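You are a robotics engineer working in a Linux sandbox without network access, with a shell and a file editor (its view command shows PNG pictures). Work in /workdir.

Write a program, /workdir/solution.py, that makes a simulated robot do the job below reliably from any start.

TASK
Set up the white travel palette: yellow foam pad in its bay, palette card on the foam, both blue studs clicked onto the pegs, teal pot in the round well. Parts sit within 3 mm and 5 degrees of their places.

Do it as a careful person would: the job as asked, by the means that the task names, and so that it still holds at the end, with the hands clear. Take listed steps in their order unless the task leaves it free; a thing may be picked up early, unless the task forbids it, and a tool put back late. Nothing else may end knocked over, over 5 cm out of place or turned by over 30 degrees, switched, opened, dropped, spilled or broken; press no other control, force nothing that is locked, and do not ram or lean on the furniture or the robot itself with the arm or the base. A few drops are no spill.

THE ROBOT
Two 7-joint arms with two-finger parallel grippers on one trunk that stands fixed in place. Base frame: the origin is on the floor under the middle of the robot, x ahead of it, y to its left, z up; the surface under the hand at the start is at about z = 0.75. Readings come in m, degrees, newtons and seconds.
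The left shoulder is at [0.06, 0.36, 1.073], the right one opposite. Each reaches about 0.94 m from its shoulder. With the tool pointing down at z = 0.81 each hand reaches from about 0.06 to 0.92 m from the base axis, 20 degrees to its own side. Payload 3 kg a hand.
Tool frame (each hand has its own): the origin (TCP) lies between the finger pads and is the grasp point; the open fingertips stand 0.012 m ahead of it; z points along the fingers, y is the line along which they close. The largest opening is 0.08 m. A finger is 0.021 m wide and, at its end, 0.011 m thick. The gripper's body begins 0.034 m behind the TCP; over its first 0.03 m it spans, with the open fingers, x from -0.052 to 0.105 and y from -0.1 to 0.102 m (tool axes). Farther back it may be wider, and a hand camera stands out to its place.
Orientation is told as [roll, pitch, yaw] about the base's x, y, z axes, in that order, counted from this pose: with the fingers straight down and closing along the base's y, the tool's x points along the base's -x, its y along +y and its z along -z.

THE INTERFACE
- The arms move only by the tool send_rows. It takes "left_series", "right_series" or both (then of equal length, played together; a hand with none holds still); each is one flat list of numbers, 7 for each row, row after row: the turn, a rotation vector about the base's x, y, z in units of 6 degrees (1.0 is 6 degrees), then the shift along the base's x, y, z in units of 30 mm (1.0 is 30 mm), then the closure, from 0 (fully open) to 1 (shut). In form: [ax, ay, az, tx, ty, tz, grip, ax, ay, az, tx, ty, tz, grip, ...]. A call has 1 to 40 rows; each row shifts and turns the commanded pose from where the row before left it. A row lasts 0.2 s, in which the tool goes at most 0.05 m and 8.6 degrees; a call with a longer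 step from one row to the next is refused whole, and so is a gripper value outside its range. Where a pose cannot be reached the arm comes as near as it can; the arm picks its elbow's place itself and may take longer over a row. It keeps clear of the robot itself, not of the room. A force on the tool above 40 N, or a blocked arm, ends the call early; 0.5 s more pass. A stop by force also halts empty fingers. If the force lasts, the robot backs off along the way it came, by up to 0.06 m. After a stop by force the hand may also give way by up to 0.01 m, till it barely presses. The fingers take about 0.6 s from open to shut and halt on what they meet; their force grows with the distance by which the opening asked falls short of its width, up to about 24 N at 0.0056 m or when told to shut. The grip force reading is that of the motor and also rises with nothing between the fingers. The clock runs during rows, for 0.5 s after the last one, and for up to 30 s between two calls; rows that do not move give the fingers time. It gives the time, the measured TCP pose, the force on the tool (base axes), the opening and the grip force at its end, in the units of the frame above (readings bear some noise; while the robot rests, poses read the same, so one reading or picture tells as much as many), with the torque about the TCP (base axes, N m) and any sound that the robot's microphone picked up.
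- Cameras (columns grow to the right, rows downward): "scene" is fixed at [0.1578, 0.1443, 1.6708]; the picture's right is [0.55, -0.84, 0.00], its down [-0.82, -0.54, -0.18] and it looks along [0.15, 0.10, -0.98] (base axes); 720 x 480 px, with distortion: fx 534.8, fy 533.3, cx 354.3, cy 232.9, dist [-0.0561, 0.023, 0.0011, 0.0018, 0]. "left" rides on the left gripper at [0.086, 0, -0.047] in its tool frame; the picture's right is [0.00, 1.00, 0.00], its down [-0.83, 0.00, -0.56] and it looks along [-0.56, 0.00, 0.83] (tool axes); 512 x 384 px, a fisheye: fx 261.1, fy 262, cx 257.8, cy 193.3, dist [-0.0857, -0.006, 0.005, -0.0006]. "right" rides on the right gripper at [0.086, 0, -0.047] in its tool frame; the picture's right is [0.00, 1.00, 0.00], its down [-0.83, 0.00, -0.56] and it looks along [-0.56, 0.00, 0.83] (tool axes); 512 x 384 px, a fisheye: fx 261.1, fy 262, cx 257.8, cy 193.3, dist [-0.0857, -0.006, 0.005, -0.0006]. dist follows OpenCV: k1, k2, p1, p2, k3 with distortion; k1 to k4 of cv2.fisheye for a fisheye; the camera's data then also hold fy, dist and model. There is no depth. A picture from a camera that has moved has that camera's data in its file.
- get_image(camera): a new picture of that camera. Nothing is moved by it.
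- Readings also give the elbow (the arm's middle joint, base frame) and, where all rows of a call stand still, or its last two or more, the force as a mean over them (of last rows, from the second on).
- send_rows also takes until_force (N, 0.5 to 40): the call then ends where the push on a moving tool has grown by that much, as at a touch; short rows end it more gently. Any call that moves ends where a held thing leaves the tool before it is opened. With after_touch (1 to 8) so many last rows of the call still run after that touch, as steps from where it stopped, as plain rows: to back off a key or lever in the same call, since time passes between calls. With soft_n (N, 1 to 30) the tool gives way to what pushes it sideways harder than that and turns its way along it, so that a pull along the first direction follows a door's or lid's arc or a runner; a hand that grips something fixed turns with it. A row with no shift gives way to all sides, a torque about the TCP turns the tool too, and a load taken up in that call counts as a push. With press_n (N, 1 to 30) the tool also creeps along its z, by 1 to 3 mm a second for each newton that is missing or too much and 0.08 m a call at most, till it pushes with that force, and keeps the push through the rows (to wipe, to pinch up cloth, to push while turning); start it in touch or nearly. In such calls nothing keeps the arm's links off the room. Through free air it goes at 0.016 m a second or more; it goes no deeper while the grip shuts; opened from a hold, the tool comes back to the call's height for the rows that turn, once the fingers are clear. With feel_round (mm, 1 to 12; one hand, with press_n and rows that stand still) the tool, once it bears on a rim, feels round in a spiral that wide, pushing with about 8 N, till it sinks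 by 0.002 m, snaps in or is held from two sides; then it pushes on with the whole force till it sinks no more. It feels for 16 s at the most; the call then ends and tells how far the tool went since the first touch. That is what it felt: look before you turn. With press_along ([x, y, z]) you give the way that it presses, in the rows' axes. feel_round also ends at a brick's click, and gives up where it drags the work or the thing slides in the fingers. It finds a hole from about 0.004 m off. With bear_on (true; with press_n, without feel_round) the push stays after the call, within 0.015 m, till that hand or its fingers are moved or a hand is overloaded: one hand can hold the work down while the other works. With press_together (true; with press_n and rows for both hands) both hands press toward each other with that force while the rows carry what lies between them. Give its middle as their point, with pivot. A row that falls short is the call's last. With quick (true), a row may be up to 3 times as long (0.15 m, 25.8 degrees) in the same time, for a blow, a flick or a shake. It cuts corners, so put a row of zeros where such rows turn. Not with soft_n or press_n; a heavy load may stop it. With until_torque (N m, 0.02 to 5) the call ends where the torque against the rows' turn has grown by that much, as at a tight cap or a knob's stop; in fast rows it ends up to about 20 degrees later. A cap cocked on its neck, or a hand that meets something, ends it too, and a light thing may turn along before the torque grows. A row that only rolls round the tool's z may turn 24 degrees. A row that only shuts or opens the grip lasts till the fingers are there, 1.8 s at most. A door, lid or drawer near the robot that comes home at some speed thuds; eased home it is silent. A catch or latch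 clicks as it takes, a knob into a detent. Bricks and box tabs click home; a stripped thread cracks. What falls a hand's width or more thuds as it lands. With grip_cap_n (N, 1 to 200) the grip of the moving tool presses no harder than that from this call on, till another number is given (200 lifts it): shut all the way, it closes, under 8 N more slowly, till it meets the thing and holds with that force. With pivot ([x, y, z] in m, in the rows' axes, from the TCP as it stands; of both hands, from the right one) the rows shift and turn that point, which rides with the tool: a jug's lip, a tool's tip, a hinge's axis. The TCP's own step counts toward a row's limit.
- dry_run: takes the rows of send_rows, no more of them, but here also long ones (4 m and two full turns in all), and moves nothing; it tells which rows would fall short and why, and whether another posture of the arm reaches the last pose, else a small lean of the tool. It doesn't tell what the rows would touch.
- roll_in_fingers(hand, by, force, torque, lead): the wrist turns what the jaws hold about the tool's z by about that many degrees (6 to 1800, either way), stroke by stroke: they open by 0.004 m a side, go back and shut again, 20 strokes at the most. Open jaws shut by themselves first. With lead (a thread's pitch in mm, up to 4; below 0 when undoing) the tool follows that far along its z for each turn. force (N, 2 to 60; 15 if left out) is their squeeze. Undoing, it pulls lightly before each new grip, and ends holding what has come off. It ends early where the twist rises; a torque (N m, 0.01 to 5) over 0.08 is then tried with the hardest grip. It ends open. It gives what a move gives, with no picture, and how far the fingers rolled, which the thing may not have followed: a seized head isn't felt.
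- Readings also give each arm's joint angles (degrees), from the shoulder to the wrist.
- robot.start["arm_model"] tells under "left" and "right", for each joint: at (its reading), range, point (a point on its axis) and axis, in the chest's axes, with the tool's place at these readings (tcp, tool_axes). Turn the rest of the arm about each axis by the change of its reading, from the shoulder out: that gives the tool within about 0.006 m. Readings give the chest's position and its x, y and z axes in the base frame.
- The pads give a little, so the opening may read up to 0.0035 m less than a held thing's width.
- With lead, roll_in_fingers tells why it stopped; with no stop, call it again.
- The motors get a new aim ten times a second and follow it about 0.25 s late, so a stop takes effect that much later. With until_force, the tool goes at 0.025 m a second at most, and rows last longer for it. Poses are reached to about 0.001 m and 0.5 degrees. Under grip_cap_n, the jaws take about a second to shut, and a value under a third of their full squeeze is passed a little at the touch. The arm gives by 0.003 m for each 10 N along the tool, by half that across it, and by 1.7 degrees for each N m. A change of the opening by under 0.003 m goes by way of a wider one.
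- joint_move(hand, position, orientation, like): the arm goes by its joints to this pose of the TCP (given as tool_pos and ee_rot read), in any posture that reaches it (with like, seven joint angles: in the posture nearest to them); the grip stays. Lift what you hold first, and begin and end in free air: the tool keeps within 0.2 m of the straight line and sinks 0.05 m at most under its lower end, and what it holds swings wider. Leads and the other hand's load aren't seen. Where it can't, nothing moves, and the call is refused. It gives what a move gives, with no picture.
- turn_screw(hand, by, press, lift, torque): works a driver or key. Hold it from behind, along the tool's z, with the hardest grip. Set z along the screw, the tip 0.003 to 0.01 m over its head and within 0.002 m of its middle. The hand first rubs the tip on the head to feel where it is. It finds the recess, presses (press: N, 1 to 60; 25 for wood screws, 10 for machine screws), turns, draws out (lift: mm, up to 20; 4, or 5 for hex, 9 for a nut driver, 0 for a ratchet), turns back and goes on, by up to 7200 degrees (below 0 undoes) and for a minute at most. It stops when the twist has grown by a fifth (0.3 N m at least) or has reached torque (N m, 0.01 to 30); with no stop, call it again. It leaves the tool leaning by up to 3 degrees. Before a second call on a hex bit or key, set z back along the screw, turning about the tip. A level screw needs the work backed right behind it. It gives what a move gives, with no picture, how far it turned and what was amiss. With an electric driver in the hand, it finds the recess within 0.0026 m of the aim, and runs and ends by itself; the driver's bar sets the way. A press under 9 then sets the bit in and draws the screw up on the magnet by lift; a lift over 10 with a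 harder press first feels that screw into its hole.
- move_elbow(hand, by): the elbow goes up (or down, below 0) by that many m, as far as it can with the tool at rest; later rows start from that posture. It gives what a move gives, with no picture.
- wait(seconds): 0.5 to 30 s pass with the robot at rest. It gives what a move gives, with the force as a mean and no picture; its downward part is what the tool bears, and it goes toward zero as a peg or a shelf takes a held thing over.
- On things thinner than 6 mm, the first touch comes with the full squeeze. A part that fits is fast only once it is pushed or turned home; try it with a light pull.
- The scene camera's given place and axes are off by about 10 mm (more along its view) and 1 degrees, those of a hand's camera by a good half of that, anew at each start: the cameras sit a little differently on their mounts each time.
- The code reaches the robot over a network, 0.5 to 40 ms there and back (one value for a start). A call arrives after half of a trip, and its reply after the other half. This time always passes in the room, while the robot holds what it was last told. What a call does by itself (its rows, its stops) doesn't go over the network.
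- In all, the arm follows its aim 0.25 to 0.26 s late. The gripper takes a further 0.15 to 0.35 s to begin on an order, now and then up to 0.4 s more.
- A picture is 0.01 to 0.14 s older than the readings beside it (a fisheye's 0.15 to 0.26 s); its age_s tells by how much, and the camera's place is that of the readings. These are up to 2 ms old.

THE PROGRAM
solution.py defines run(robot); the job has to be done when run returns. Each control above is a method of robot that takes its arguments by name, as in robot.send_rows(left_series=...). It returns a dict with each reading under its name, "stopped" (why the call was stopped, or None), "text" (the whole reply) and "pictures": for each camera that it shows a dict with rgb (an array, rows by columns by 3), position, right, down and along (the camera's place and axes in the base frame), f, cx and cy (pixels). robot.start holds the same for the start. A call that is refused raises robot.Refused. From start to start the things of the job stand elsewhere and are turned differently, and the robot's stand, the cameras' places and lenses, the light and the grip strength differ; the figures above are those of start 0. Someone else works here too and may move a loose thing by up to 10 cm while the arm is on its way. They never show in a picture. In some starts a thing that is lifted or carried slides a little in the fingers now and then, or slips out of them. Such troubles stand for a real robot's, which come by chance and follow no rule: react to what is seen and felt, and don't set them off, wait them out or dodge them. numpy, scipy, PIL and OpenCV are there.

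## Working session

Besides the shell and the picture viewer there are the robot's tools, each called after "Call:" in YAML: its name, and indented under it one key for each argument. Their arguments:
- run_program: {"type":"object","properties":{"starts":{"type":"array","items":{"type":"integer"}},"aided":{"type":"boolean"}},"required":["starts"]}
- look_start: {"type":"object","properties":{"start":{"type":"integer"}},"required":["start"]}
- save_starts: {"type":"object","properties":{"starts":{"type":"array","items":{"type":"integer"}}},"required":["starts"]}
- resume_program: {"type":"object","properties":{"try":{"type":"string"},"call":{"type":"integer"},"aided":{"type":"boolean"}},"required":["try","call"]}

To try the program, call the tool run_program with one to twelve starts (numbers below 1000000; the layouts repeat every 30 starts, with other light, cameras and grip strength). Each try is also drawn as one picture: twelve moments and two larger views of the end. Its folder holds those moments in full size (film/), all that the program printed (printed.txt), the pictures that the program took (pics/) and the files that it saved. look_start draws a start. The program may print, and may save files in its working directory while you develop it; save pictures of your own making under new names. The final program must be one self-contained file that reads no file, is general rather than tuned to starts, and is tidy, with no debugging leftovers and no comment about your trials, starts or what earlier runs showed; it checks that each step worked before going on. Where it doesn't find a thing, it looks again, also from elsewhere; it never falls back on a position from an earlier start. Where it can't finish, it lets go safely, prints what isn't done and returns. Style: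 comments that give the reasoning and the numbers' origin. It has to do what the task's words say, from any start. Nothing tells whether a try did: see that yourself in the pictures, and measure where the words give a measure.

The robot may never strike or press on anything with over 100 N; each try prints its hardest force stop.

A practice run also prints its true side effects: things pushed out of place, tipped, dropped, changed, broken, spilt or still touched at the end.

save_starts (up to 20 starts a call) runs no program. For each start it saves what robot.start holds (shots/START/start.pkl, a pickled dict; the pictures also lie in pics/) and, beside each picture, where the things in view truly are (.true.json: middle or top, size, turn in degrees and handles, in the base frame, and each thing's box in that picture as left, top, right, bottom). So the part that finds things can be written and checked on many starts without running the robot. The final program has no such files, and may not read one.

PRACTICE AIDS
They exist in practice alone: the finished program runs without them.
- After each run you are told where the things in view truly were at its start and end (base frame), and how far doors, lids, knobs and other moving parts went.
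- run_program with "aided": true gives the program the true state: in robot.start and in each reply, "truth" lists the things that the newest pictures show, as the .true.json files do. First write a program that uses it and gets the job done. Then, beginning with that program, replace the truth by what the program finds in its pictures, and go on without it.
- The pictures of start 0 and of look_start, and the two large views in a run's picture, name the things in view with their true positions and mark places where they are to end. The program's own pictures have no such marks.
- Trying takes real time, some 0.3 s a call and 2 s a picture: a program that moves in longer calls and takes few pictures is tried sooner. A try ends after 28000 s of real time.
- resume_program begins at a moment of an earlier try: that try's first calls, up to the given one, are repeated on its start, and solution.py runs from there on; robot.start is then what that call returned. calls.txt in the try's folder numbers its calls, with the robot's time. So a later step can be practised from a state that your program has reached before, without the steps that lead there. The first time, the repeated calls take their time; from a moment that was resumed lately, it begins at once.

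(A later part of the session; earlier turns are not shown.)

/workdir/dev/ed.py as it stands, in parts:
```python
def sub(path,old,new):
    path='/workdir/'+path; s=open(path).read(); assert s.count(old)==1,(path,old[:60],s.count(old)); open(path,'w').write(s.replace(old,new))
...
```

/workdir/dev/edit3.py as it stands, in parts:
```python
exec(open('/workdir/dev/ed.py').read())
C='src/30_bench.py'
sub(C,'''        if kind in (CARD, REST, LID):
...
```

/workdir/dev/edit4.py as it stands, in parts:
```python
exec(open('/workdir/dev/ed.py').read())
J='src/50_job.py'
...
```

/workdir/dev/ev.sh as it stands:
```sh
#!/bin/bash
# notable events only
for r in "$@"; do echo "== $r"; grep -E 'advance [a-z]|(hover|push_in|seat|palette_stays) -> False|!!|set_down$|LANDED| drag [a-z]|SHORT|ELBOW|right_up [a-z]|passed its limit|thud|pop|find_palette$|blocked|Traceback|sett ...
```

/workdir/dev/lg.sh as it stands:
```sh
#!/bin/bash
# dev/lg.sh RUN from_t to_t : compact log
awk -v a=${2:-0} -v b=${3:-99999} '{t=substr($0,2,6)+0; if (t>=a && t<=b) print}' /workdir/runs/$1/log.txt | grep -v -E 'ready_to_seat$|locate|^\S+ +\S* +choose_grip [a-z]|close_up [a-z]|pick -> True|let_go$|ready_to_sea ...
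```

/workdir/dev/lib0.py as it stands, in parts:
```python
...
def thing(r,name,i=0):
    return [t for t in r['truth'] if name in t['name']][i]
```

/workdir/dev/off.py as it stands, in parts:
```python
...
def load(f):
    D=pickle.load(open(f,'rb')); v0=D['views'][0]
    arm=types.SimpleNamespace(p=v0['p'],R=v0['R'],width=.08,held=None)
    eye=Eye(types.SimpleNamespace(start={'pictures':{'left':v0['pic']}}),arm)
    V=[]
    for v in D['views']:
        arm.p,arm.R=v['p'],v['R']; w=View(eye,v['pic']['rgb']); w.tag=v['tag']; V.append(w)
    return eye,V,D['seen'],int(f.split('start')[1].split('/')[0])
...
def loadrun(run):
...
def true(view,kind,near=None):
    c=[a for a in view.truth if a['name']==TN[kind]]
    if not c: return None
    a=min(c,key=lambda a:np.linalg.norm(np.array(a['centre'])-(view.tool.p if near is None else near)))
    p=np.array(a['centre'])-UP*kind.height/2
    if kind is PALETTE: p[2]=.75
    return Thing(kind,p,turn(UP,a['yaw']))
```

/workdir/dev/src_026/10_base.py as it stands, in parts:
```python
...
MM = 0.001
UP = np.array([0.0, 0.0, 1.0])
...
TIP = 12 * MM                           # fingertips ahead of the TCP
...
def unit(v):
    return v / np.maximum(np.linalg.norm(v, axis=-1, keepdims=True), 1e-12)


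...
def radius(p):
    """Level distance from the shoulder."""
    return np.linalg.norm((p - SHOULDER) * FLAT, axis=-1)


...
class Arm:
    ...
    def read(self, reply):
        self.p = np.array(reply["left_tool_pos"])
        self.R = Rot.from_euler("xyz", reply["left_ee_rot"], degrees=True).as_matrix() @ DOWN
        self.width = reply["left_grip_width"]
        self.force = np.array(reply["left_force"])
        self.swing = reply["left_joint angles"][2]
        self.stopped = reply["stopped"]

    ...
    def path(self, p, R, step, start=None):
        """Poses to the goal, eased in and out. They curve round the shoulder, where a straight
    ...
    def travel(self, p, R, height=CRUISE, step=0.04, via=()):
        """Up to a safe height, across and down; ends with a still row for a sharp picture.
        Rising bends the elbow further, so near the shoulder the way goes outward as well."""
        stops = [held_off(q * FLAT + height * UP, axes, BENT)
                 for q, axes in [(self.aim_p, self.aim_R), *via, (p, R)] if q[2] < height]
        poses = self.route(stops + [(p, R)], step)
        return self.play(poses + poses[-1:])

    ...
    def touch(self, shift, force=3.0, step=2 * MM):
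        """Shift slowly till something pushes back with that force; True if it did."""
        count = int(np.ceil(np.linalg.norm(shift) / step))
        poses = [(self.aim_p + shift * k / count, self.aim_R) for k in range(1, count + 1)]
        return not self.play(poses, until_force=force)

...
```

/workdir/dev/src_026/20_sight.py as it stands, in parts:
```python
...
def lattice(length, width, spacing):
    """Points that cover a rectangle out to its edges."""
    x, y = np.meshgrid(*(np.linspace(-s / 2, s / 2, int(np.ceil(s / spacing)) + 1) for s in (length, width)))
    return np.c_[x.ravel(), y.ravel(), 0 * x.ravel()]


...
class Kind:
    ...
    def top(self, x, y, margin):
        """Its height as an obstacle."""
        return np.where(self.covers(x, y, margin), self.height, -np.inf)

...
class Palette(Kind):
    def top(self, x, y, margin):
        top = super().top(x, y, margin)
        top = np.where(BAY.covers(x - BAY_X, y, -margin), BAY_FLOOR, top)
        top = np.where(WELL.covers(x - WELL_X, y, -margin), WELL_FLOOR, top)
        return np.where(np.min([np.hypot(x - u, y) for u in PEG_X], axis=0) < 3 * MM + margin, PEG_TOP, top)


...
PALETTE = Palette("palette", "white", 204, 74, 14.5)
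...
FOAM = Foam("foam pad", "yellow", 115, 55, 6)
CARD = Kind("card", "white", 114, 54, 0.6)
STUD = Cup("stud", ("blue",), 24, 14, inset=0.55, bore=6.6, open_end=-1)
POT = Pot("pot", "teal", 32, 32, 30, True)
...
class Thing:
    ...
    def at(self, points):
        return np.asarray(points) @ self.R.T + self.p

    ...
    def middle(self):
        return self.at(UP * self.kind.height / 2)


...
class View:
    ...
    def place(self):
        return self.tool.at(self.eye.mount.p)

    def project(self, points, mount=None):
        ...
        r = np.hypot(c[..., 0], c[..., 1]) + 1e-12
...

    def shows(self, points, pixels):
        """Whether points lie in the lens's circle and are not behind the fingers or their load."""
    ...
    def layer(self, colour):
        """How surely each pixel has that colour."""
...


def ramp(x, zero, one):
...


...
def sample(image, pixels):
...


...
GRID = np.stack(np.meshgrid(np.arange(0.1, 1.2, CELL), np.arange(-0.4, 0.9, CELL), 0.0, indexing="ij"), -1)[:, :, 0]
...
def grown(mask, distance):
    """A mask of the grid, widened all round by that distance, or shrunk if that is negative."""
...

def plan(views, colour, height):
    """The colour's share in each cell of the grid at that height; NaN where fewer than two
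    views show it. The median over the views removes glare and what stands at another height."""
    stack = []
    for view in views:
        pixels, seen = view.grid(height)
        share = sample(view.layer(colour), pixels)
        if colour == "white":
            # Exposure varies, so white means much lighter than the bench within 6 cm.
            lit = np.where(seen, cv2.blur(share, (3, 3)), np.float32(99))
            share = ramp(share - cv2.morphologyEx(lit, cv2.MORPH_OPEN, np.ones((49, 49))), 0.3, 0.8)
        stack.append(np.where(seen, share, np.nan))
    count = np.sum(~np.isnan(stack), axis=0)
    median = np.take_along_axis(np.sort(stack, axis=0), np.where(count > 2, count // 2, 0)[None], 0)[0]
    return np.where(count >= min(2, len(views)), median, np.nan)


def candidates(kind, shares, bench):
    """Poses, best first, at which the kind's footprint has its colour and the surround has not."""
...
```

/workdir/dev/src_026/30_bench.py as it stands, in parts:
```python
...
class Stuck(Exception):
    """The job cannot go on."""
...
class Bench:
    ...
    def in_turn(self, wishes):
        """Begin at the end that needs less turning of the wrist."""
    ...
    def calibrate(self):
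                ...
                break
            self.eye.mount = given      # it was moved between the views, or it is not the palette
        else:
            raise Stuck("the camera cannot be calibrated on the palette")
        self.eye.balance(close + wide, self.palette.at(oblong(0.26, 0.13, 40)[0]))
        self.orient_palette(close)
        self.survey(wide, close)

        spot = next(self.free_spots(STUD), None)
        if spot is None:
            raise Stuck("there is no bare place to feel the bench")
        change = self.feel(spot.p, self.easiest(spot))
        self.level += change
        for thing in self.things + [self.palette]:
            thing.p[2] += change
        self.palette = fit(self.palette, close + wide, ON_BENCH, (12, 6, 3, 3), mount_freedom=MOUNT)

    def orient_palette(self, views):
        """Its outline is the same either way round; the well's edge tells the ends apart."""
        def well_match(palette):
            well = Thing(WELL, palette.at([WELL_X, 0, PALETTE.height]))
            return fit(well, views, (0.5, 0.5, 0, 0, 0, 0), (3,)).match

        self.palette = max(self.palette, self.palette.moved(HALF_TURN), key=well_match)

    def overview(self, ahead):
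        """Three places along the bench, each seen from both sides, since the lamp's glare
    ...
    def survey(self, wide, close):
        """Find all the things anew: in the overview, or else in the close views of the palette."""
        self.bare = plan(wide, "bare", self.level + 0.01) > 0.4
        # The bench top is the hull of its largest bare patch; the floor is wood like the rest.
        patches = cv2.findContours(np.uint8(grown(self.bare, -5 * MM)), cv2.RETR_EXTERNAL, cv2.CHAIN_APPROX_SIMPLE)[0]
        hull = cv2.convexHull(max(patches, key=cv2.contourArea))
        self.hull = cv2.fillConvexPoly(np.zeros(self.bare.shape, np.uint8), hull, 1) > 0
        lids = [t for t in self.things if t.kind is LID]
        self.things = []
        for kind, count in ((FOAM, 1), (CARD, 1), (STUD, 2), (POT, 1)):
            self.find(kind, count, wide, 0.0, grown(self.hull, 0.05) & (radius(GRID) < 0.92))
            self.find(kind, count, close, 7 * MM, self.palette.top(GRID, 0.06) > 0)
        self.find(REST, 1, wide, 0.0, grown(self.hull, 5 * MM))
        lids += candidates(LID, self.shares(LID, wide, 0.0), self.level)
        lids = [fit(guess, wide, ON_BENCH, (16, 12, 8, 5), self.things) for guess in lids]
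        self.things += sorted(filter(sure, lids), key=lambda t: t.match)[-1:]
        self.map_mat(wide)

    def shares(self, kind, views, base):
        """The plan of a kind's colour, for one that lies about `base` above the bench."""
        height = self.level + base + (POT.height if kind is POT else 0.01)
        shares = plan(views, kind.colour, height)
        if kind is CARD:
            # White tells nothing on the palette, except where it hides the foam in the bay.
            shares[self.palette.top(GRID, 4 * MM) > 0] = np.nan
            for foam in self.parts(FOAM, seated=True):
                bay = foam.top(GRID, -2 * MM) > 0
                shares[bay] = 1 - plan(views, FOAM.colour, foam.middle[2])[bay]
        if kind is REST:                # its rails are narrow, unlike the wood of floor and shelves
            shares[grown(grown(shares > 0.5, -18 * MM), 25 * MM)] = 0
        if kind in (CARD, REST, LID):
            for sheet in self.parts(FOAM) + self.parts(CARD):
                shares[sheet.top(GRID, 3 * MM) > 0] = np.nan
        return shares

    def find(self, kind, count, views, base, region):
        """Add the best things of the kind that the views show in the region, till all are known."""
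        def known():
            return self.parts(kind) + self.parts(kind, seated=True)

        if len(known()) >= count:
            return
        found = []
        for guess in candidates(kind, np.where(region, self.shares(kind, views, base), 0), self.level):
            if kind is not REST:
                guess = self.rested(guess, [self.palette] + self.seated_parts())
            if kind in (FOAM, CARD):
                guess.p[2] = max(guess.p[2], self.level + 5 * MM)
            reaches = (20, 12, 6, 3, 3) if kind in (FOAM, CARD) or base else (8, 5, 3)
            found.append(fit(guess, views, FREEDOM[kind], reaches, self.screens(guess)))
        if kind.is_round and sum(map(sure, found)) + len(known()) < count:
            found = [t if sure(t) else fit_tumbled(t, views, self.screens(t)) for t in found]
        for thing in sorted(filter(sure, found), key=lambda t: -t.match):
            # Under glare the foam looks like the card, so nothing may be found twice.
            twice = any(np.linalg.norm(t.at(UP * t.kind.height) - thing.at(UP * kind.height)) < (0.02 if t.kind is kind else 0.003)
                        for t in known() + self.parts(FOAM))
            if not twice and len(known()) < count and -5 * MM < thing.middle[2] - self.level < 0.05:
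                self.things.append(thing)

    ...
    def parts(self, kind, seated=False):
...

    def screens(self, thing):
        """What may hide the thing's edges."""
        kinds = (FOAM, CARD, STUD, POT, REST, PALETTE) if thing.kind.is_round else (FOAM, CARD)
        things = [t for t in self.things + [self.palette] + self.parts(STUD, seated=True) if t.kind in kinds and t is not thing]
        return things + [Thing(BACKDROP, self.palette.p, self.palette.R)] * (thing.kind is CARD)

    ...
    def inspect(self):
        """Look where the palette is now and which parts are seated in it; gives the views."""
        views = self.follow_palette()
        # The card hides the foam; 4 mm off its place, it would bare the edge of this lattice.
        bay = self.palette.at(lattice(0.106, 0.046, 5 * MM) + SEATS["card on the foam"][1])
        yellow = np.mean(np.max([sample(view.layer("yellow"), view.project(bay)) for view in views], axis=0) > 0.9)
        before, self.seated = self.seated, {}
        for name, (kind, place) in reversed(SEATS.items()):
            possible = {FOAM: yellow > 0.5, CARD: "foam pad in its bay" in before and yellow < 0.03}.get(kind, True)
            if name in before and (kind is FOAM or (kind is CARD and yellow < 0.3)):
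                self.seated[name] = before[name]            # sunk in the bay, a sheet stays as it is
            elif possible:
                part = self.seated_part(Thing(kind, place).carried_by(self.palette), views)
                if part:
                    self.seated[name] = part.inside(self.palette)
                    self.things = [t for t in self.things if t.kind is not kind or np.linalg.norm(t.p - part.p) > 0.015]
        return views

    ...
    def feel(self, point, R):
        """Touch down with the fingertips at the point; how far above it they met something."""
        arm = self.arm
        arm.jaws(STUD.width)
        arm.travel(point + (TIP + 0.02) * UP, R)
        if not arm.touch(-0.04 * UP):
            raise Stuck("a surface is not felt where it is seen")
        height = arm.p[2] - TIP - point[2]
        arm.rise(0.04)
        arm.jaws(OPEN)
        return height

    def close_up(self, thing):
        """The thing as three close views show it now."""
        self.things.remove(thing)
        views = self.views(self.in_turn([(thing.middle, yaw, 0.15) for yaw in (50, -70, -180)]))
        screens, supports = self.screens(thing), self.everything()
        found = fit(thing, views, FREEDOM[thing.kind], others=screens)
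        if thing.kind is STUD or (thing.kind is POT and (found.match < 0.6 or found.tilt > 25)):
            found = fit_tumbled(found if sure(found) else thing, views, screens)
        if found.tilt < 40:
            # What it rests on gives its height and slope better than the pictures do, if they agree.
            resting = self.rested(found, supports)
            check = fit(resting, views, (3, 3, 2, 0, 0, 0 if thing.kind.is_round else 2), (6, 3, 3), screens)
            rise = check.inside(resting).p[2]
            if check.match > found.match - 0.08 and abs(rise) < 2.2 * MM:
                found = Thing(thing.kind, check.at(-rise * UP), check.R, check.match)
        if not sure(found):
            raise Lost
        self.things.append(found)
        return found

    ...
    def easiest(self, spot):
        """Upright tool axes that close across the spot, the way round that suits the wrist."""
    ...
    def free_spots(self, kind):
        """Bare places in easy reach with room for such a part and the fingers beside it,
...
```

```bash
cd /workdir && W=500 dev/ev.sh 026_start150 026_start154 026_start155 026_start156 026_start158 026_start159 026_start161 026_start164 026_start165; cat dev/sheet.py
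```

```text
== 026_start150
find_palette 62:foam ready_to_seat- set_down 125:foam 191:card 258:outer 319:inner 375:pot ELBOW -91.4 

== 026_start154
find_palette * stopped in row 12 (left hand): the force on the tool passe 59:foam 135:card SLIP !lay_in 213:card ELBOW 62.2 drag card[419.9 182.1 750.1] y101.5 p0.0 r-0.0 m0.95 ERR[-0. !advance 311:card 380:outer push_in- ELBOW 70.0 444:inner 497:pot 

== 026_start155
find_palette find_palette ELBOW 62.4 99:foam 171:card ready_to_seat- set_down 217:card 279:outer 334:inner 394:pot palette_stays- hover- seat- set_down !advance 465:pot 

== 026_start156
find_palette find_palette 89:foam 155:card 212:outer 267:inner ELBOW 61.4 326:pot 

== 026_start158
find_palette 75:foam ready_to_seat- set_down 126:foam palette_stays- hover- seat- set_down !advance 223:foam 297:card 359:outer 409:inner ELBOW 61.1 474:pot 

== 026_start159
find_palette 57:foam palette_stays- hover- seat- set_down !advance 145:foam 221:card 281:outer 335:inner ELBOW 64.5 399:pot 

== 026_start161
find_palette 56:foam 124:card 188:outer 243:inner !pick 292:inner 362:pot ELBOW 64.9 

== 026_start164
find_palette 58:foam 137:card SLIP !pick 196:card SLIP !carry 265:card ready_to_seat- set_down 341:card 397:outer 452:inner 505:pot 

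== 026_start165
find_palette 58:foam 125:card !advance 154:card 222:outer 282:inner 336:pot 

import sys,pickle,numpy as np,cv2
d=pickle.load(open(sys.argv[1],'rb'))['views']; sc=float(sys.argv[2]); cols=int(sys.argv[3])
idx=[int(a) for a in sys.argv[4:]] or range(len(d))
ims=[]
for i in idx:
    im=cv2.resize(d[i]['pic']['rgb'],None,fx=sc,fy=sc,interpolation=cv2.INTER_AREA); cv2.putText(im,f"{i} {d[i].get('tag','')}",(3,12),0,0.4,(255,0,0)); ims.append(im)
while len(ims)%cols: ims.append(ims[0]*0)
cv2.imwrite('/workdir/dev/v.png',np.vstack([np.hstack(ims[i:i+cols]) for i in range(0,len(ims),cols)])[...,::-1])
```

```bash
cd /workdir && dev/lg.sh 026_start154 0 60 | head -30; dev/lg.sh 026_start154 170 315 | grep -v -E 'settle|^\S+ (stud|pot|lid|pad rest|cutting)' | head -60; python3 - <<'E'
import pickle
D=pickle.load(open('/workdir/runs/026_start149/data.pkl','rb'))['views']
for i,v in enumerate(D):
    print(i,[a['centre'] for a in v['truth'] if 'teal water' in a['name']],end=' ')
E
```

```text
[0.0] calibrate
[0.0] find_palette
[5.6] pictures 0 .. 0
[5.6] find_palette -> palette[361.6 112.8 750. ] y97.5 m0.00 ERR[-1.4 8.8 -3.8] -0.5
[20.2] pictures 1 .. 4
[20.2] fit palette[363. 103.6 750. ] y98.0 m1.00 ERR[0. -0.4 -3.8] -0.0
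[37.6] pictures 5 .. 10
[37.6] fit palette[363. 103.6 750. ] y98.0 m0.99 ERR[0. -0.4 -3.8] 0.0
[37.6] orient_palette
[37.6] fit well[352. 181.4 764.5] y0.0 m0.00
[37.6] fit well[374. 25.3 764.5] y0.0 m0.83
[37.6] survey
[37.6] foam pad[440.5 434.2 757.5] y42.0 p-5.6 r-3.5 m0.98 ERR[-0.4 0.5 -0.5] 0.0
[37.6] card[483.2 215.1 749.7] y81.0 p0.3 r0.8 m1.00 ERR[-0.8 0.1 0. ] -0.0
[37.6] stud[372.1 258.5 749.9] y0.0 p-0.2 r0.6 m0.87 ERR[-0.9 0.4 -0.1] 0.0
[37.6] stud[387.2 -56.3 749.8] y-0.1 p-1.4 r-7.4 m0.86 ERR[0.4 -1.4 -0.3] 0.0
[37.6] pot[473.1 104.3 749.2] y-0.1 p2.7 r5.8 m0.73 ERR[0.4 0.8 -0.9] 0.0
[37.6] pad rest[405.4 348.9 750. ] y176.2 m0.92
[37.6] lid[649.4 314.4 750. ] y90.9 m0.62
[37.6] cutting mat[640. -35. 750.] y91.9 m0.67 ERR[-5. 5. 0.5] 1.9
[37.6] feel [445. 35. 750.] 
[56.0] * stopped in row 12 (left hand): the force on the tool passed its limit [444.5 34.8 762.1] [0.3 0.1 -0.4] w 24.5
[59.1] feel -> 0.1
[59.1] fit palette[363. 103.6 750.1] y-82.0 m0.99 ERR[0. -0.4 -3.7] 0.0
[59.1] level 750.1 mount [85. -5.8 -46.64] cast [-0.05 0.09]
[59.1] === checkpoint call 28
[59.1] advance foam pad in its bay
[171.6] * stopped in row 10 (left hand): the held thing left the tool; the comma [400. 164. 798.3] [-1. -0.3 -0.1] w 49.4
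[171.6] picture 25
[171.6] fit card[400. 166. 787.5] y91.4 p0.4 r-0.2 m0.04 ERR[-12. -14. 28.8] 1.4
[171.6] held [-0.6 0. 10.9] [-0.1 -0. ] w 49.4
[171.6] palette_stays
[171.6] palette_stays -> True
[171.6] hover -> True
[171.6] lay_in tool[359.7 126.4 775. ] yaw -82 lean 0.1 st 0.305
[181.4] !! Lost in lay_in 
[185.8] search
[196.4] pictures 26 .. 28
[196.4] fit palette[362.9 103.7 750.1] y-81.9 m0.97 ERR[-0.1 -0.3 -3.7] 0.1
[196.4] seated {'foam pad in it': [0.8, -0.0, 0.0]}
[213.1] pictures 29 .. 34
[213.1] survey
[213.1] card[420. 182.5 749.9] y101.6 p0.2 r-0.7 m0.90 ERR[0. 0.5 0.2] 0.6
[213.1] === checkpoint call 118
[213.1] advance card on the foam
[213.1] ELBOW 62.2
[237.7] pictures 35 .. 37
[237.7] close_up -> card[419.9 182.1 750.1] y101.5 m0.95 ERR[-0.1 0.1 0.4] 0.5
[237.7] drag card[419.9 182.1 750.1] y101.5 m0.95 ERR[-0.1 0.1 0.4] 0.5
[237.7] choose_drag card[419.9 182.1 750.1] y101.5 m0.95 ERR[-0.1 0.1 0.4] 0.5
[237.7] choose_drag -> (tool[406.9 185.6 762.7] yaw 12 lean 0.0 st 0.316, [50. 0. 0.])
[280.0] * touch [406.7 185.6 762.7] [-0.9 0. 0.1] w 20.1
[283.3] !! Lost in advance 
[285.9] search
[294.8] pictures 38 .. 40
[294.8] fit palette[362.9 103.7 750.1] y-82.0 m0.98 ERR[-0.1 -0.3 -3.7] 0.0
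[294.8] seated {'foam pad in it': [0.8, -0.0, 0.0]}
[311.5] pictures 41 .. 46
[311.5] survey
[311.5] card[446.9 182.5 751.4] y100.1 p-0.2 r-0.1 m0.92 ERR[-0.1 0.5 1.7] 0.1
[311.5] === checkpoint call 150
[311.5] advance card on the foam
0 [[0.455, 0.296, 0.765]] 1 [[0.455, 0.296, 0.765]] 2 [[0.455, 0.296, 0.765]] 3 [[0.455, 0.296, 0.765]] 4 [[0.455, 0.296, 0.765]] 5 [[0.455, 0.296, 0.765]] 6 [[0.455, 0.296, 0.765]] 7 [[0.455, 0.296, 0.765]] 8 [[0.455, 0.296, 0.765]] 9 [[0.455, 0.296, 0.765]] 10 [[0.455, 0.296, 0.765]] 11 [[0.455, 0.296, 0.765]] 12 [[0.423, 0.264, 0.765]] 13 [[0.423, 0.264, 0.765]] 14 [[0.423, 0.264, 0.765]] 15 [[0.423, 0.264, 0.765]] 16 [[0.423, 0.264, 0.765]] 17 [[0.423, 0.264, 0.765]] 18 [[0.423, 0.264, 0.765]] 19 [[0.423, 0.264, 0.765]] 20 [[0.423, 0.264, 0.765]] 
```

```bash
cd /workdir && python3 dev/sheet.py runs/026_start160/data.pkl 0.75 3 16 17 18 19 20 21
```

```text
(no output)
```

View /workdir/dev/v.png

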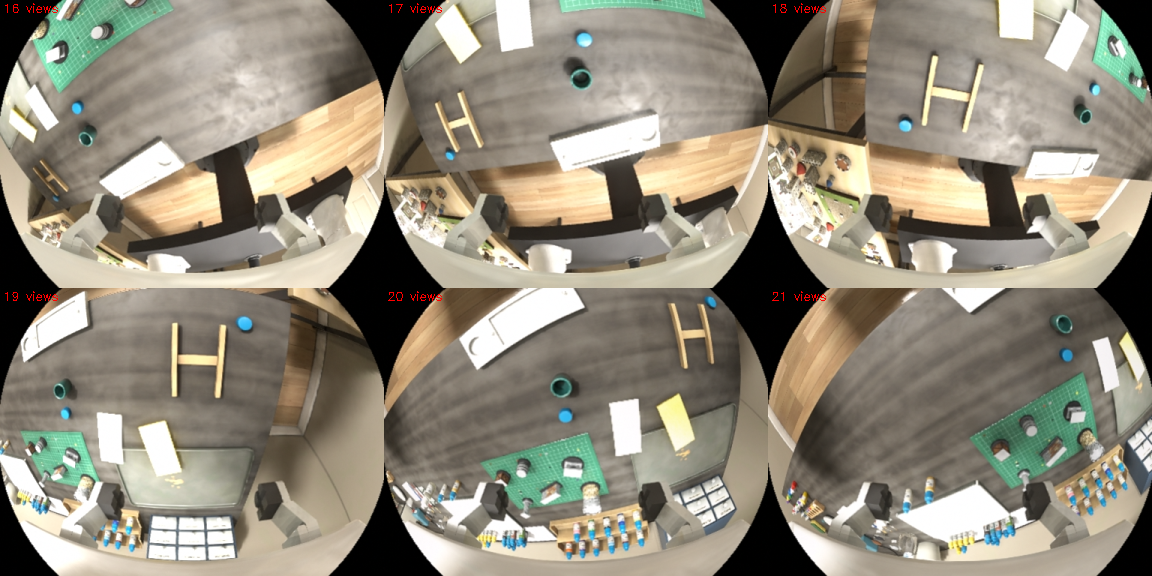

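```bash
cd /workdir && python3 dev/sheet.py runs/026_start162/data.pkl 0.75 3 7 8 9 10 11 12
```

```text
(no output)
```

View /workdir/dev/v.png

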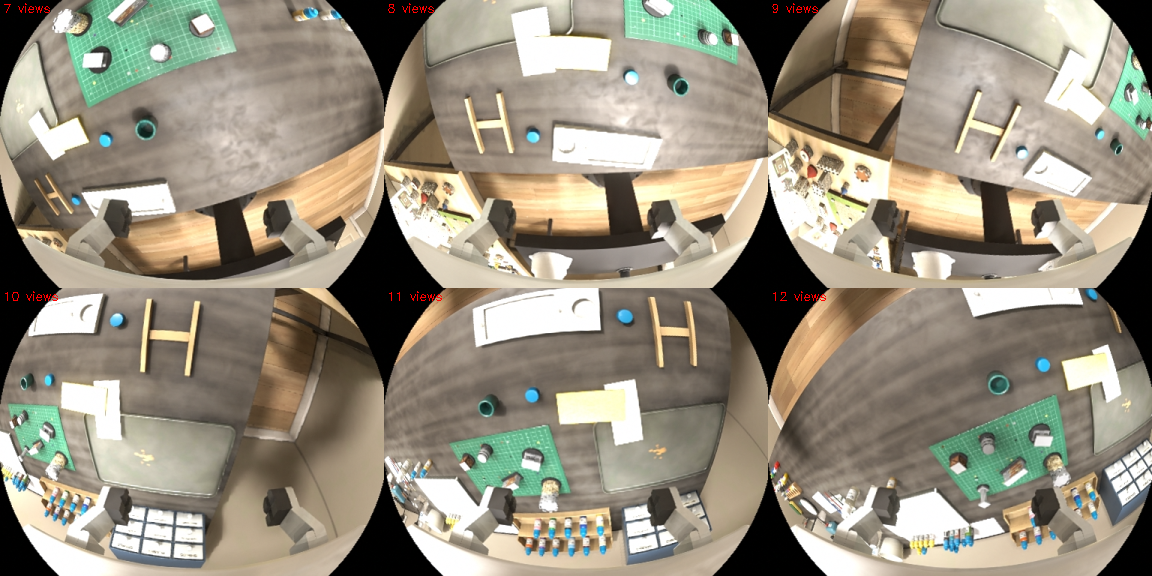

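```bash
cd /workdir && cat > dev/y1.py <<'E'
exec(open('/workdir/dev/off.py').read())
import os
rows=[]
for d in sorted(glob.glob('/workdir/runs/01[5-9]_start*'))+sorted(glob.glob('/workdir/runs/02[1236]*')):
    run=os.path.basename(d)
    if not os.path.exists(d+'/data.pkl'): continue
    V=loadrun(run)
    # first block of six consecutive high views
    hi=[i for i,v in enumerate(V) if v.tag=='views' and v.place[2]>.98]
    st=[i for i in hi if all(i+k in hi for k in range(6))]
    if not st: continue
    W=V[st[0]:st[0]+6]; o=run
    for kind in (FOAM,CARD):
        ys=[]
        for v in W:
            t=true(v,kind)
            if t is None: continue
            pts=t.at(lattice(.09,.035,.005)+UP*kind.height); px=v.project(pts); s=v.shows(pts,px)&(unit(v.place-pts)[:,2]>.45)
            if s.mean()<.7: continue
            r,g,b=np.log(sample(v.rgb,px[None])[0][s]+8).T
            ys.append(np.median(g-b+1.5*np.minimum(g-r,0)))
        o+=f' | {kind.name[:4]} '+' '.join(f'{y:.2f}' for y in sorted(ys)[::-1])
    print(o)
E
python3 dev/y1.py
```

```text
015_start20 | foam 0.57 0.45 0.29 0.21 0.00 0.00 | card 0.10 0.07 0.00 0.00 -0.00
015_start36 | foam 0.67 0.52 0.50 0.44 0.39 0.06 | card 0.66 0.50 0.50 0.45 0.36 0.07
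015_start39 | foam 0.54 0.52 0.50 0.24 0.20 | card 0.01 0.01 0.01 0.01 0.00
015_start44 | foam 0.62 0.58 0.58 0.30 0.20 0.00 | card 0.08 0.05 0.00 0.00
016_start60 | foam 0.75 0.75 | card 0.07 0.00 0.00 0.00
016_start61 | foam 0.58 0.55 0.38 0.22 | card 0.00 -0.00 -0.00 -0.00 -0.00 -0.00
016_start62 | foam 0.71 0.63 0.49 0.47 | card 0.08 0.05 0.04 0.01 -0.00
016_start63 | foam 0.40 0.32 0.26 0.10 0.06 -0.00 | card 0.49 0.23 0.18 0.06 0.01 0.00
016_start65 | foam 0.46 0.40 | card 0.05 0.03 0.01 0.00 0.00
016_start68 | foam 0.65 0.60 0.44 0.35 0.08 | card 0.02 0.00 0.00 0.00 -0.01 -0.01
017_start20 | foam 0.57 0.46 0.29 0.21 0.00 0.00 | card 0.10 0.07 0.00 0.00 -0.00
017_start39 | foam 0.54 0.52 0.50 0.24 0.20 | card 0.01 0.01 0.01 0.01 0.00
017_start44 | foam 0.61 0.59 0.58 0.30 0.20 0.00 | card 0.07 0.05 0.00 0.00
017_start68 | foam 0.65 0.59 0.44 0.35 0.08 | card 0.02 0.00 0.00 0.00 -0.01 -0.01
018_start20 | foam 0.57 0.45 0.29 0.21 0.00 0.00 | card 0.10 0.07 0.00 0.00 -0.00
018_start39 | foam 0.53 0.51 0.45 0.24 0.20 | card 0.01 0.01 0.01 0.01 0.00
018_start44 | foam 0.62 0.59 0.57 0.30 0.20 0.00 | card 0.08 0.05 0.00 0.00
019_start103 | foam 0.48 0.31 0.21 0.01 | card 0.00 0.00 0.00 0.00 0.00 -0.01
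019_start106 | foam 0.78 0.78 0.66 0.62 | card 0.08 0.01 0.00 0.00
019_start115 | foam 0.74 0.70 0.64 0.29 0.18 | card 0.00 0.00 0.00 0.00 0.00 0.00
019_start116 | foam 0.44 0.27 0.18 | card 0.00 -0.00 -0.01 -0.01 -0.01 -0.01
019_start90 | foam 0.79 0.77 | card 0.09 0.05 0.01 0.00
019_start91 | foam 0.48 0.48 0.32 0.08 | card 0.01 0.00 0.00 0.00 0.00 -0.03
019_start92 | foam 0.55 0.55 0.18 0.18 | card 0.02 0.00 -0.01 -0.01 -0.01
019_start93 | foam 0.59 0.32 0.27 0.24 0.16 0.01 | card 0.61 0.24 0.17 0.14 0.13 0.01
019_start97 | foam 0.51 0.49 0.25 0.20 | card 0.10 0.04 0.03 0.03
021_start122 | foam 0.64 0.64 0.41 0.40 | card 0.04 0.03 0.01 0.00 -0.00
021_start127 | foam 0.63 0.61 0.33 0.27 | card 0.07 0.05 0.05 0.01
021_start136 | foam 0.79 0.79 0.75 0.74 | card 0.09 0.04 0.00 0.00
021_start138 | foam 0.69 0.63 0.32 0.31 | card 0.00 0.00Traceback (most recent call last):
  File "/workdir/dev/y1.py", line 7, in <module>
    V=loadrun(run)
  File "<string>", line 48, in loadrun
IndexError: list index out of range
```

```bash
cd /workdir && sed -i "s/glob.glob('\/workdir\/runs\/01\[5-9\]_start\*'))+sorted(glob.glob('\/workdir\/runs\/02\[1236\]\*'))/glob.glob('\/workdir\/runs\/026*'))/" dev/y1.py && python3 dev/y1.py; ls shots | head -50 | tr '\n' ' '; ls runs | tr '\n' ' '
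```

```text
026_start149 | foam 0.77 0.77 0.76 0.75 | card 0.00 -0.01 -0.02 -0.02 -0.02 -0.02
026_start150 | foam 0.73 0.72 | card 0.06 0.03 0.00 0.00
026_start154 | foam 0.73 0.70 0.53 0.39 | card 0.00 0.00 0.00 0.00 0.00
026_start155 | foam 0.47 0.43 | card 0.08 0.05 0.00 0.00 -0.02
026_start156 | foam 0.54 0.54 0.35 0.31 0.30 0.05 | card 0.54 0.52 0.34 0.32 0.30 0.06
026_start158 | foam 0.51 0.41 0.17 0.07 0.01 | card 0.01 0.01 0.01 0.01 0.01 0.01
026_start159 | foam 0.77 0.76 0.76 0.64 0.63 | card 0.09 0.08 0.03 0.01 0.00
026_start160 | foam 0.24 0.17 0.00 0.00 0.00 0.00 | card 0.00 0.00 0.00 0.00 0.00 0.00
026_start161 | foam 0.49 0.47 0.40 0.27 | card 0.00 0.00 0.00 0.00 0.00 0.00
026_start162 | foam 0.16 0.07 0.00 0.00 0.00 0.00 | card 0.00 0.00 0.00 0.00 0.00 0.00
026_start164 | foam 0.61 0.60 0.58 0.36 0.31 0.03 | card 0.03 0.03 0.03 0.02
026_start165 | foam 0.78 0.58 0.45 0.22 0.09 | card 0.77 0.57 0.47 0.21 0.11
0 1 10 11 12 13 14 15 16 17 18 19 2 20 21 22 23 24 25 26 27 28 29 3 30 31 32 33 34 35 36 37 38 39 4 5 6 7 8 9 002_start1 004_start4 005_start4 006_start4 007_start20 008_start20 009_start18 010_start0 010_start1 010_start29 011_start32 011_start33 011_start36 011_start37 011_start39 011_start42 011_start43 011_start45 011_start52 011_start54 011_start56 011_start57 012_start20 012_start36 013_start20 013_start36 014_start20 015_start20 015_start36 015_start39 015_start44 016_start60 016_start61 016_start62 016_start63 016_start65 016_start68 017_start20 017_start39 017_start44 017_start68 018_start20 018_start39 018_start44 019_start103 019_start106 019_start115 019_start116 019_start119 019_start90 019_start91 019_start92 019_start93 019_start97 020_start90 021_start122 021_start127 021_start136 021_start138 022_start119 023_start116 023_start122 023_start127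 023_start136 024_start116 024_start122 024_start127 024_start136 025_start103 025_start122 025_start65 025_start68 025_start97 026_start149 026_start150 026_start154 026_start155 026_start156 026_start158 026_start159 026_start160 026_start161 026_start162 026_start164 026_start165 
```

```bash
cd /workdir && cat > dev/y2.py <<'E'
exec(open('/workdir/dev/off.py').read())
import os
for d in sorted(glob.glob('/workdir/runs/01[69]_start*'))+sorted(glob.glob('/workdir/runs/02[16]*')):
    run=os.path.basename(d)
    V=loadrun(run); o=run; ys=[]; zs=[]
    for v in V:
        if v.tag!='views' or v.place[2]>.95: continue
        t=true(v,FOAM); pal=true(v,PALETTE); c=true(v,CARD)
        if t is None or (c is not None and np.linalg.norm(c.middle-t.middle)<.02 and c.middle[2]>t.middle[2]): continue
        if np.linalg.norm(v.place-t.p)>.2: continue
        pts=t.at(lattice(.09,.035,.005)+UP*FOAM.height); px=v.project(pts); s=v.shows(pts,px)&(unit(v.place-pts)[:,2]>.45)
        if s.mean()<.7: continue
        r,g,b=np.log(sample(v.rgb,px[None])[0][s]+8).T
        (zs if pal is not None and np.linalg.norm(pal.p-t.p)<.035 else ys).append(np.median(g-b+1.5*np.minimum(g-r,0)))
    print(o,' '.join(f'{y:.2f}' for y in ys[:6]),'| in bay',' '.join(f'{y:.2f}' for y in zs[:3]))
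E
python3 dev/y2.py
```

```text
016_start60 0.75 0.78 0.76 0.71 0.30 0.75 | in bay 0.55 0.66 0.31
016_start61 0.68 0.61 0.66 0.62 0.75 0.75 | in bay 
016_start62 0.65 0.57 0.53 | in bay 0.57 0.70 0.70
016_start63 0.33 0.73 0.60 | in bay 0.24 0.69 0.72
016_start65 0.66 0.73 0.48 | in bay 0.42 0.68 0.78
016_start68 0.61 0.50 0.42 0.70 0.66 0.52 | in bay 0.56 0.56 0.69
019_start103 0.53 0.72 0.20 0.38 0.70 0.61 | in bay 0.06 0.41 0.53
019_start106 0.82 0.78 0.72 | in bay 0.48 0.78 0.74
019_start115 0.76 0.49 0.40 0.79 0.79 0.82 | in bay 0.17 0.43 0.64
019_start116 0.16 0.58 0.50 0.15 0.61 0.48 | in bay 0.08 0.41 0.44
019_start119  | in bay 
019_start90 0.79 0.81 0.79 0.70 0.58 0.78 | in bay 0.62 0.75 0.40
019_start91 0.70 0.62 0.59 | in bay 0.03 0.37 0.34
019_start92 0.57 0.28 0.23 | in bay 0.31 0.55 0.71
019_start93 0.43 0.74 0.69 | in bay 0.70 0.68 0.25
019_start97 0.53 0.58 0.32 | in bay 0.22 0.65 0.71
021_start122 0.67 0.66 0.66 | in bay 
021_start127 0.34 0.30 0.34 0.22 0.34 0.33 | in bay 
021_start136 0.75 0.74 0.74 0.74 | in bay 
021_start138  | in bay 
026_start149 0.76 0.76 0.76 | in bay 
026_start150 0.73 0.75 0.74 0.71 0.55 0.73 | in bay 0.61 0.68 0.38
026_start154 0.70 0.64 0.51 | in bay 0.65 0.69 0.56
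026_start155 0.34 0.69 0.40 | in bay 0.47 0.69 0.38
026_start156 0.61 0.65 0.41 | in bay 0.29 0.66 0.67
026_start158 0.45 0.20 0.16 0.48 0.62 0.72 | in bay 0.24 0.37 0.63
026_start159 0.70 0.68 0.69 0.77 0.75 0.68 | in bay 0.54 0.73 0.76
026_start160  | in bay 
026_start161 0.52 0.54 0.55 | in bay 0.15 0.57 0.51
026_start162  | in bay 
026_start164 0.53 0.62 0.45 | in bay 0.39 0.53 0.62
026_start165 0.58 0.36 0.26 | in bay 0.12 0.65 0.48
```

```bash
cd /workdir && cat > dev/y3.py <<'E'
exec(open('/workdir/dev/off.py').read())
import os
for d in sorted(glob.glob('/workdir/runs/01[69]_start*'))+sorted(glob.glob('/workdir/runs/02[16]*')):
    run=os.path.basename(d)
    V=loadrun(run); o=run; ys=[]
    for v in V:
        if v.tag!='views' or v.place[2]>.95: continue
        f=true(v,FOAM); pal=true(v,PALETTE); t=true(v,CARD)
        if t is None or pal is None or np.linalg.norm(pal.p-t.p)>.035: continue
        pts=t.at(lattice(.10,.042,.005)+UP*CARD.height); px=v.project(pts); s=v.shows(pts,px)
        ys.append(np.percentile(sample(v.layer('yellow'),px[None])[0][s],[50,97]))
    if ys: print(o,np.max(ys,axis=0),end=';  ')
E
python3 dev/y3.py
```

```text
Traceback (most recent call last):
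  File "/workdir/dev/y3.py", line 11, in <module>
    ys.append(np.percentile(sample(v.layer('yellow'),px[None])[0][s],[50,97]))
              ~~~~~~~~~~~~~^^^^^^^^^^^^^^^^^^^^^^^^^^^^^^^^^^^^^^^^^^^^^^^^^^
IndexError: index -1 is out of bounds for axis 0 with size 0
```

```bash
cd /workdir && sed -i 's/^        ys.append(np.percentile/        if s.sum()>20: ys.append(np.percentile/' dev/y3.py && python3 dev/y3.py
```

```text
016_start60 [0.   0.12];  016_start62 [0.   0.25];  016_start63 [0.   0.04];  016_start65 [0.2 0.4];  016_start68 [0.   0.03];  019_start103 [0.09 0.28];  019_start106 [0.07 0.27];  019_start115 [0.03 0.21];  019_start116 [0.   0.11];  019_start90 [0.16 0.36];  019_start91 [0.   0.13];  019_start93 [0. 0.];  019_start97 [0.04 0.3 ];  026_start150 [0.   0.05];  026_start154 [0.   0.06];  026_start155 [0.08 0.33];  026_start156 [0.06 0.21];  026_start158 [0.   0.06];  026_start159 [0.06 0.42];  026_start161 [0.   0.07];  026_start164 [0. 0.];  026_start165 [0.   0.16];  
```

```bash
cd /workdir && cat > /tmp/p1.py <<'E'
exec(open('/workdir/dev/ed.py').read())
sub('src/20_sight.py','''    """The colour's share in each cell of the grid at that height; NaN where fewer than two
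    views show it. The median over the views removes glare and what stands at another height."""''',
'''    """The colour's share in each cell of the grid at that height; NaN where fewer than two
    views show it. The median over the views removes glare and what stands at another height.
    Glare may bleach the foam in most views, so for yellow the best one counts; there, the
    cream card reaches 0.2."""''')
sub('src/20_sight.py','''    median = np.take_along_axis(np.sort(stack, axis=0), np.where(count > 2, count // 2, 0)[None], 0)[0]
    return np.where(count >= min(2, len(views)), median, np.nan)''',
'''    median = np.take_along_axis(np.sort(stack, axis=0), np.where(count > 2, count // 2, 0)[None], 0)[0]
    share = ramp(np.fmax.reduce(stack), 0.3, 0.7) if colour == "yellow" else median
    return np.where(count >= min(2, len(views)), share, np.nan)''')
sub('src/30_bench.py','''        spot = next(self.free_spots(STUD), None)
        if spot is None:
            raise Stuck("there is no bare place to feel the bench")
        change = self.feel(spot.p, self.easiest(spot))
        self.level += change
''','''        change = self.feel_bench()
        self.level += change
''')
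sub('src/30_bench.py','''    def orient_palette(self, views):''','''    def feel_bench(self):
        """How far the bench is above its supposed height. Something may have been put on the
        chosen place meanwhile, so a high reading is checked at others, and the lowest counts."""
        heights = []
        for spot in islice(self.free_spots(STUD), 3):
            heights.append(self.feel(spot.p, self.easiest(spot)))
            if heights[-1] < 2 * MM:
                break
            self.bare &= spot.top(GRID, 0.04) < 0
        if not heights:
            raise Stuck("there is no bare place to feel the bench")
        return min(heights)

    def orient_palette(self, views):''')
sub('src/30_bench.py','''        for kind, count in ((FOAM, 1), (CARD, 1), (STUD, 2), (POT, 1)):
            self.find(kind, count, wide, 0.0, grown(self.hull, 0.05) & (radius(GRID) < 0.92))
            self.find(kind, count, close, 7 * MM, self.palette.top(GRID, 0.06) > 0)
''','''        in_reach = grown(self.hull, 0.05) & (radius(GRID) < 0.92)
        for kind, count in ((FOAM, 1), (CARD, 1), (STUD, 2), (POT, 1)):
            self.find(kind, count, wide, 0.0, in_reach)
            self.find(kind, count, close, 7 * MM, self.palette.top(GRID, 0.06) > 0)
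            if not self.known(FOAM) and kind is FOAM:
                self.find_bleached_foam(wide, in_reach)
''')
sub('src/30_bench.py','''    def shares(self, kind, views, base):''','''    def find_bleached_foam(self, wide, region):
        """In strong glare the foam is as white as the card in all of the overview. From close by,
        where the hand shades it, it is yellow again."""
        for sheet in candidates(CARD, np.where(region, self.shares(CARD, wide, 0.0), 0), self.level)[:2]:
            if not self.known(FOAM):
                self.find(FOAM, 1, self.close_views(sheet), 0.0, region)

    def shares(self, kind, views, base):''')
sub('src/30_bench.py','''        def known():
            return self.parts(kind) + self.parts(kind, seated=True)

        if len(known()) >= count:
            return
''','''        if len(self.known(kind)) >= count:
            return
''')
sub('src/30_bench.py','''sum(map(sure, found)) + len(known()) < count:''','''sum(map(sure, found)) + len(self.known(kind)) < count:''')
sub('src/30_bench.py','''                        for t in known() + self.parts(FOAM))
            if not twice and len(known()) < count and''','''                        for t in self.known(kind) + self.parts(FOAM))
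            if not twice and len(self.known(kind)) < count and''')
sub('src/30_bench.py','''    def screens(self, thing):''','''    def known(self, kind):
        return self.parts(kind) + self.parts(kind, seated=True)

    def screens(self, thing):''')
sub('src/30_bench.py','''bay)) for view in views], axis=0) > 0.9)''','''bay)) for view in views], axis=0) > 0.65)''')
sub('src/30_bench.py','''        arm.travel(point + (TIP + 0.02) * UP, R)
        if not arm.touch(-0.04 * UP):''','''        arm.travel(point + (TIP + POT.height + 5 * MM) * UP, R)
        if not arm.touch(-0.055 * UP):''')
sub('src/30_bench.py','''    def close_up(self, thing):
        """The thing as three close views show it now."""
        self.things.remove(thing)
        views = self.views(self.in_turn([(thing.middle, yaw, 0.15) for yaw in (50, -70, -180)]))
''','''    def close_views(self, thing):
        return self.views(self.in_turn([(thing.middle, yaw, 0.15) for yaw in (50, -70, -180)]))

    def close_up(self, thing):
        """The thing as three close views show it now."""
        self.things.remove(thing)
        views = self.close_views(thing)
''')
E
python3 /tmp/p1.py && cat dev/a5.py dev/a6.py | head -60
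```

```text
exec(open('/workdir/dev/s1.py').read().split("if __name__")[0])
import os
for d in sorted(glob.glob('/workdir/runs/01[5-9]_start*'))+sorted(glob.glob('/workdir/runs/021*')):
    run=os.path.basename(d)
    if run in('019_start119',): continue
    V=loadrun(run); k=next(i for i in range(len(V)) if V[i].place[2]<.95)
    wide=V[k+4:k+10]; b=mk(V,k+1); b.survey(wide,V[k:k+4])
    t=[true(v,REST) for v in wide]; t=next((x for x in t if x),None)
    sh=np.where(grown(b.hull,5*MM),b.shares(REST,wide,0.),0)
    cs=candidates(REST,sh,b.level)
    o=[f"{'TRUE' if t and np.linalg.norm((c.p-t.p)[:2])<.02 else ''} s{c.match:.2f} m{fit(c,wide,ON_BENCH,(8,5,3),b.screens(c)).match:.2f}" for c in cs]
    print(run,len(b.parts(REST)),len(b.parts(LID)),' | '.join(o),flush=True)
exec(open('/workdir/dev/s1.py').read().split("if __name__")[0])
ims=[]
for run in ('021_start127','019_start106'):
    V=loadrun(run); k=next(i for i in range(len(V)) if V[i].place[2]<.95)
    wide=V[k+4:k+10]; b=mk(V,k+1); b.survey(wide,V[k:k+4])
    t=[true(v,REST) for v in wide]; t=next((x for x in t if x),None)
    sh=np.where(grown(b.hull,5*MM),b.shares(REST,wide,0.),0)
    cs=candidates(REST,sh,b.level)
    print([(round(c.match,2),round(fit(c,wide,ON_BENCH,(8,5,3),b.screens(c)).match,2)) for c in cs]); im=np.uint8(np.repeat(np.nan_to_num(sh,nan=.4)[...,None],3,2)*255).copy()
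    for c in cs:
        i,j=cell_of(c.p); cv2.circle(im,(int(j),int(i)),3,(255,0,0),-1)
    i,j=cell_of(t.p); cv2.circle(im,(int(j),int(i)),3,(0,255,0),-1)
    ims.append(cv2.resize(im[180:],None,fx=1.5,fy=1.5))
show(ims,2)
```

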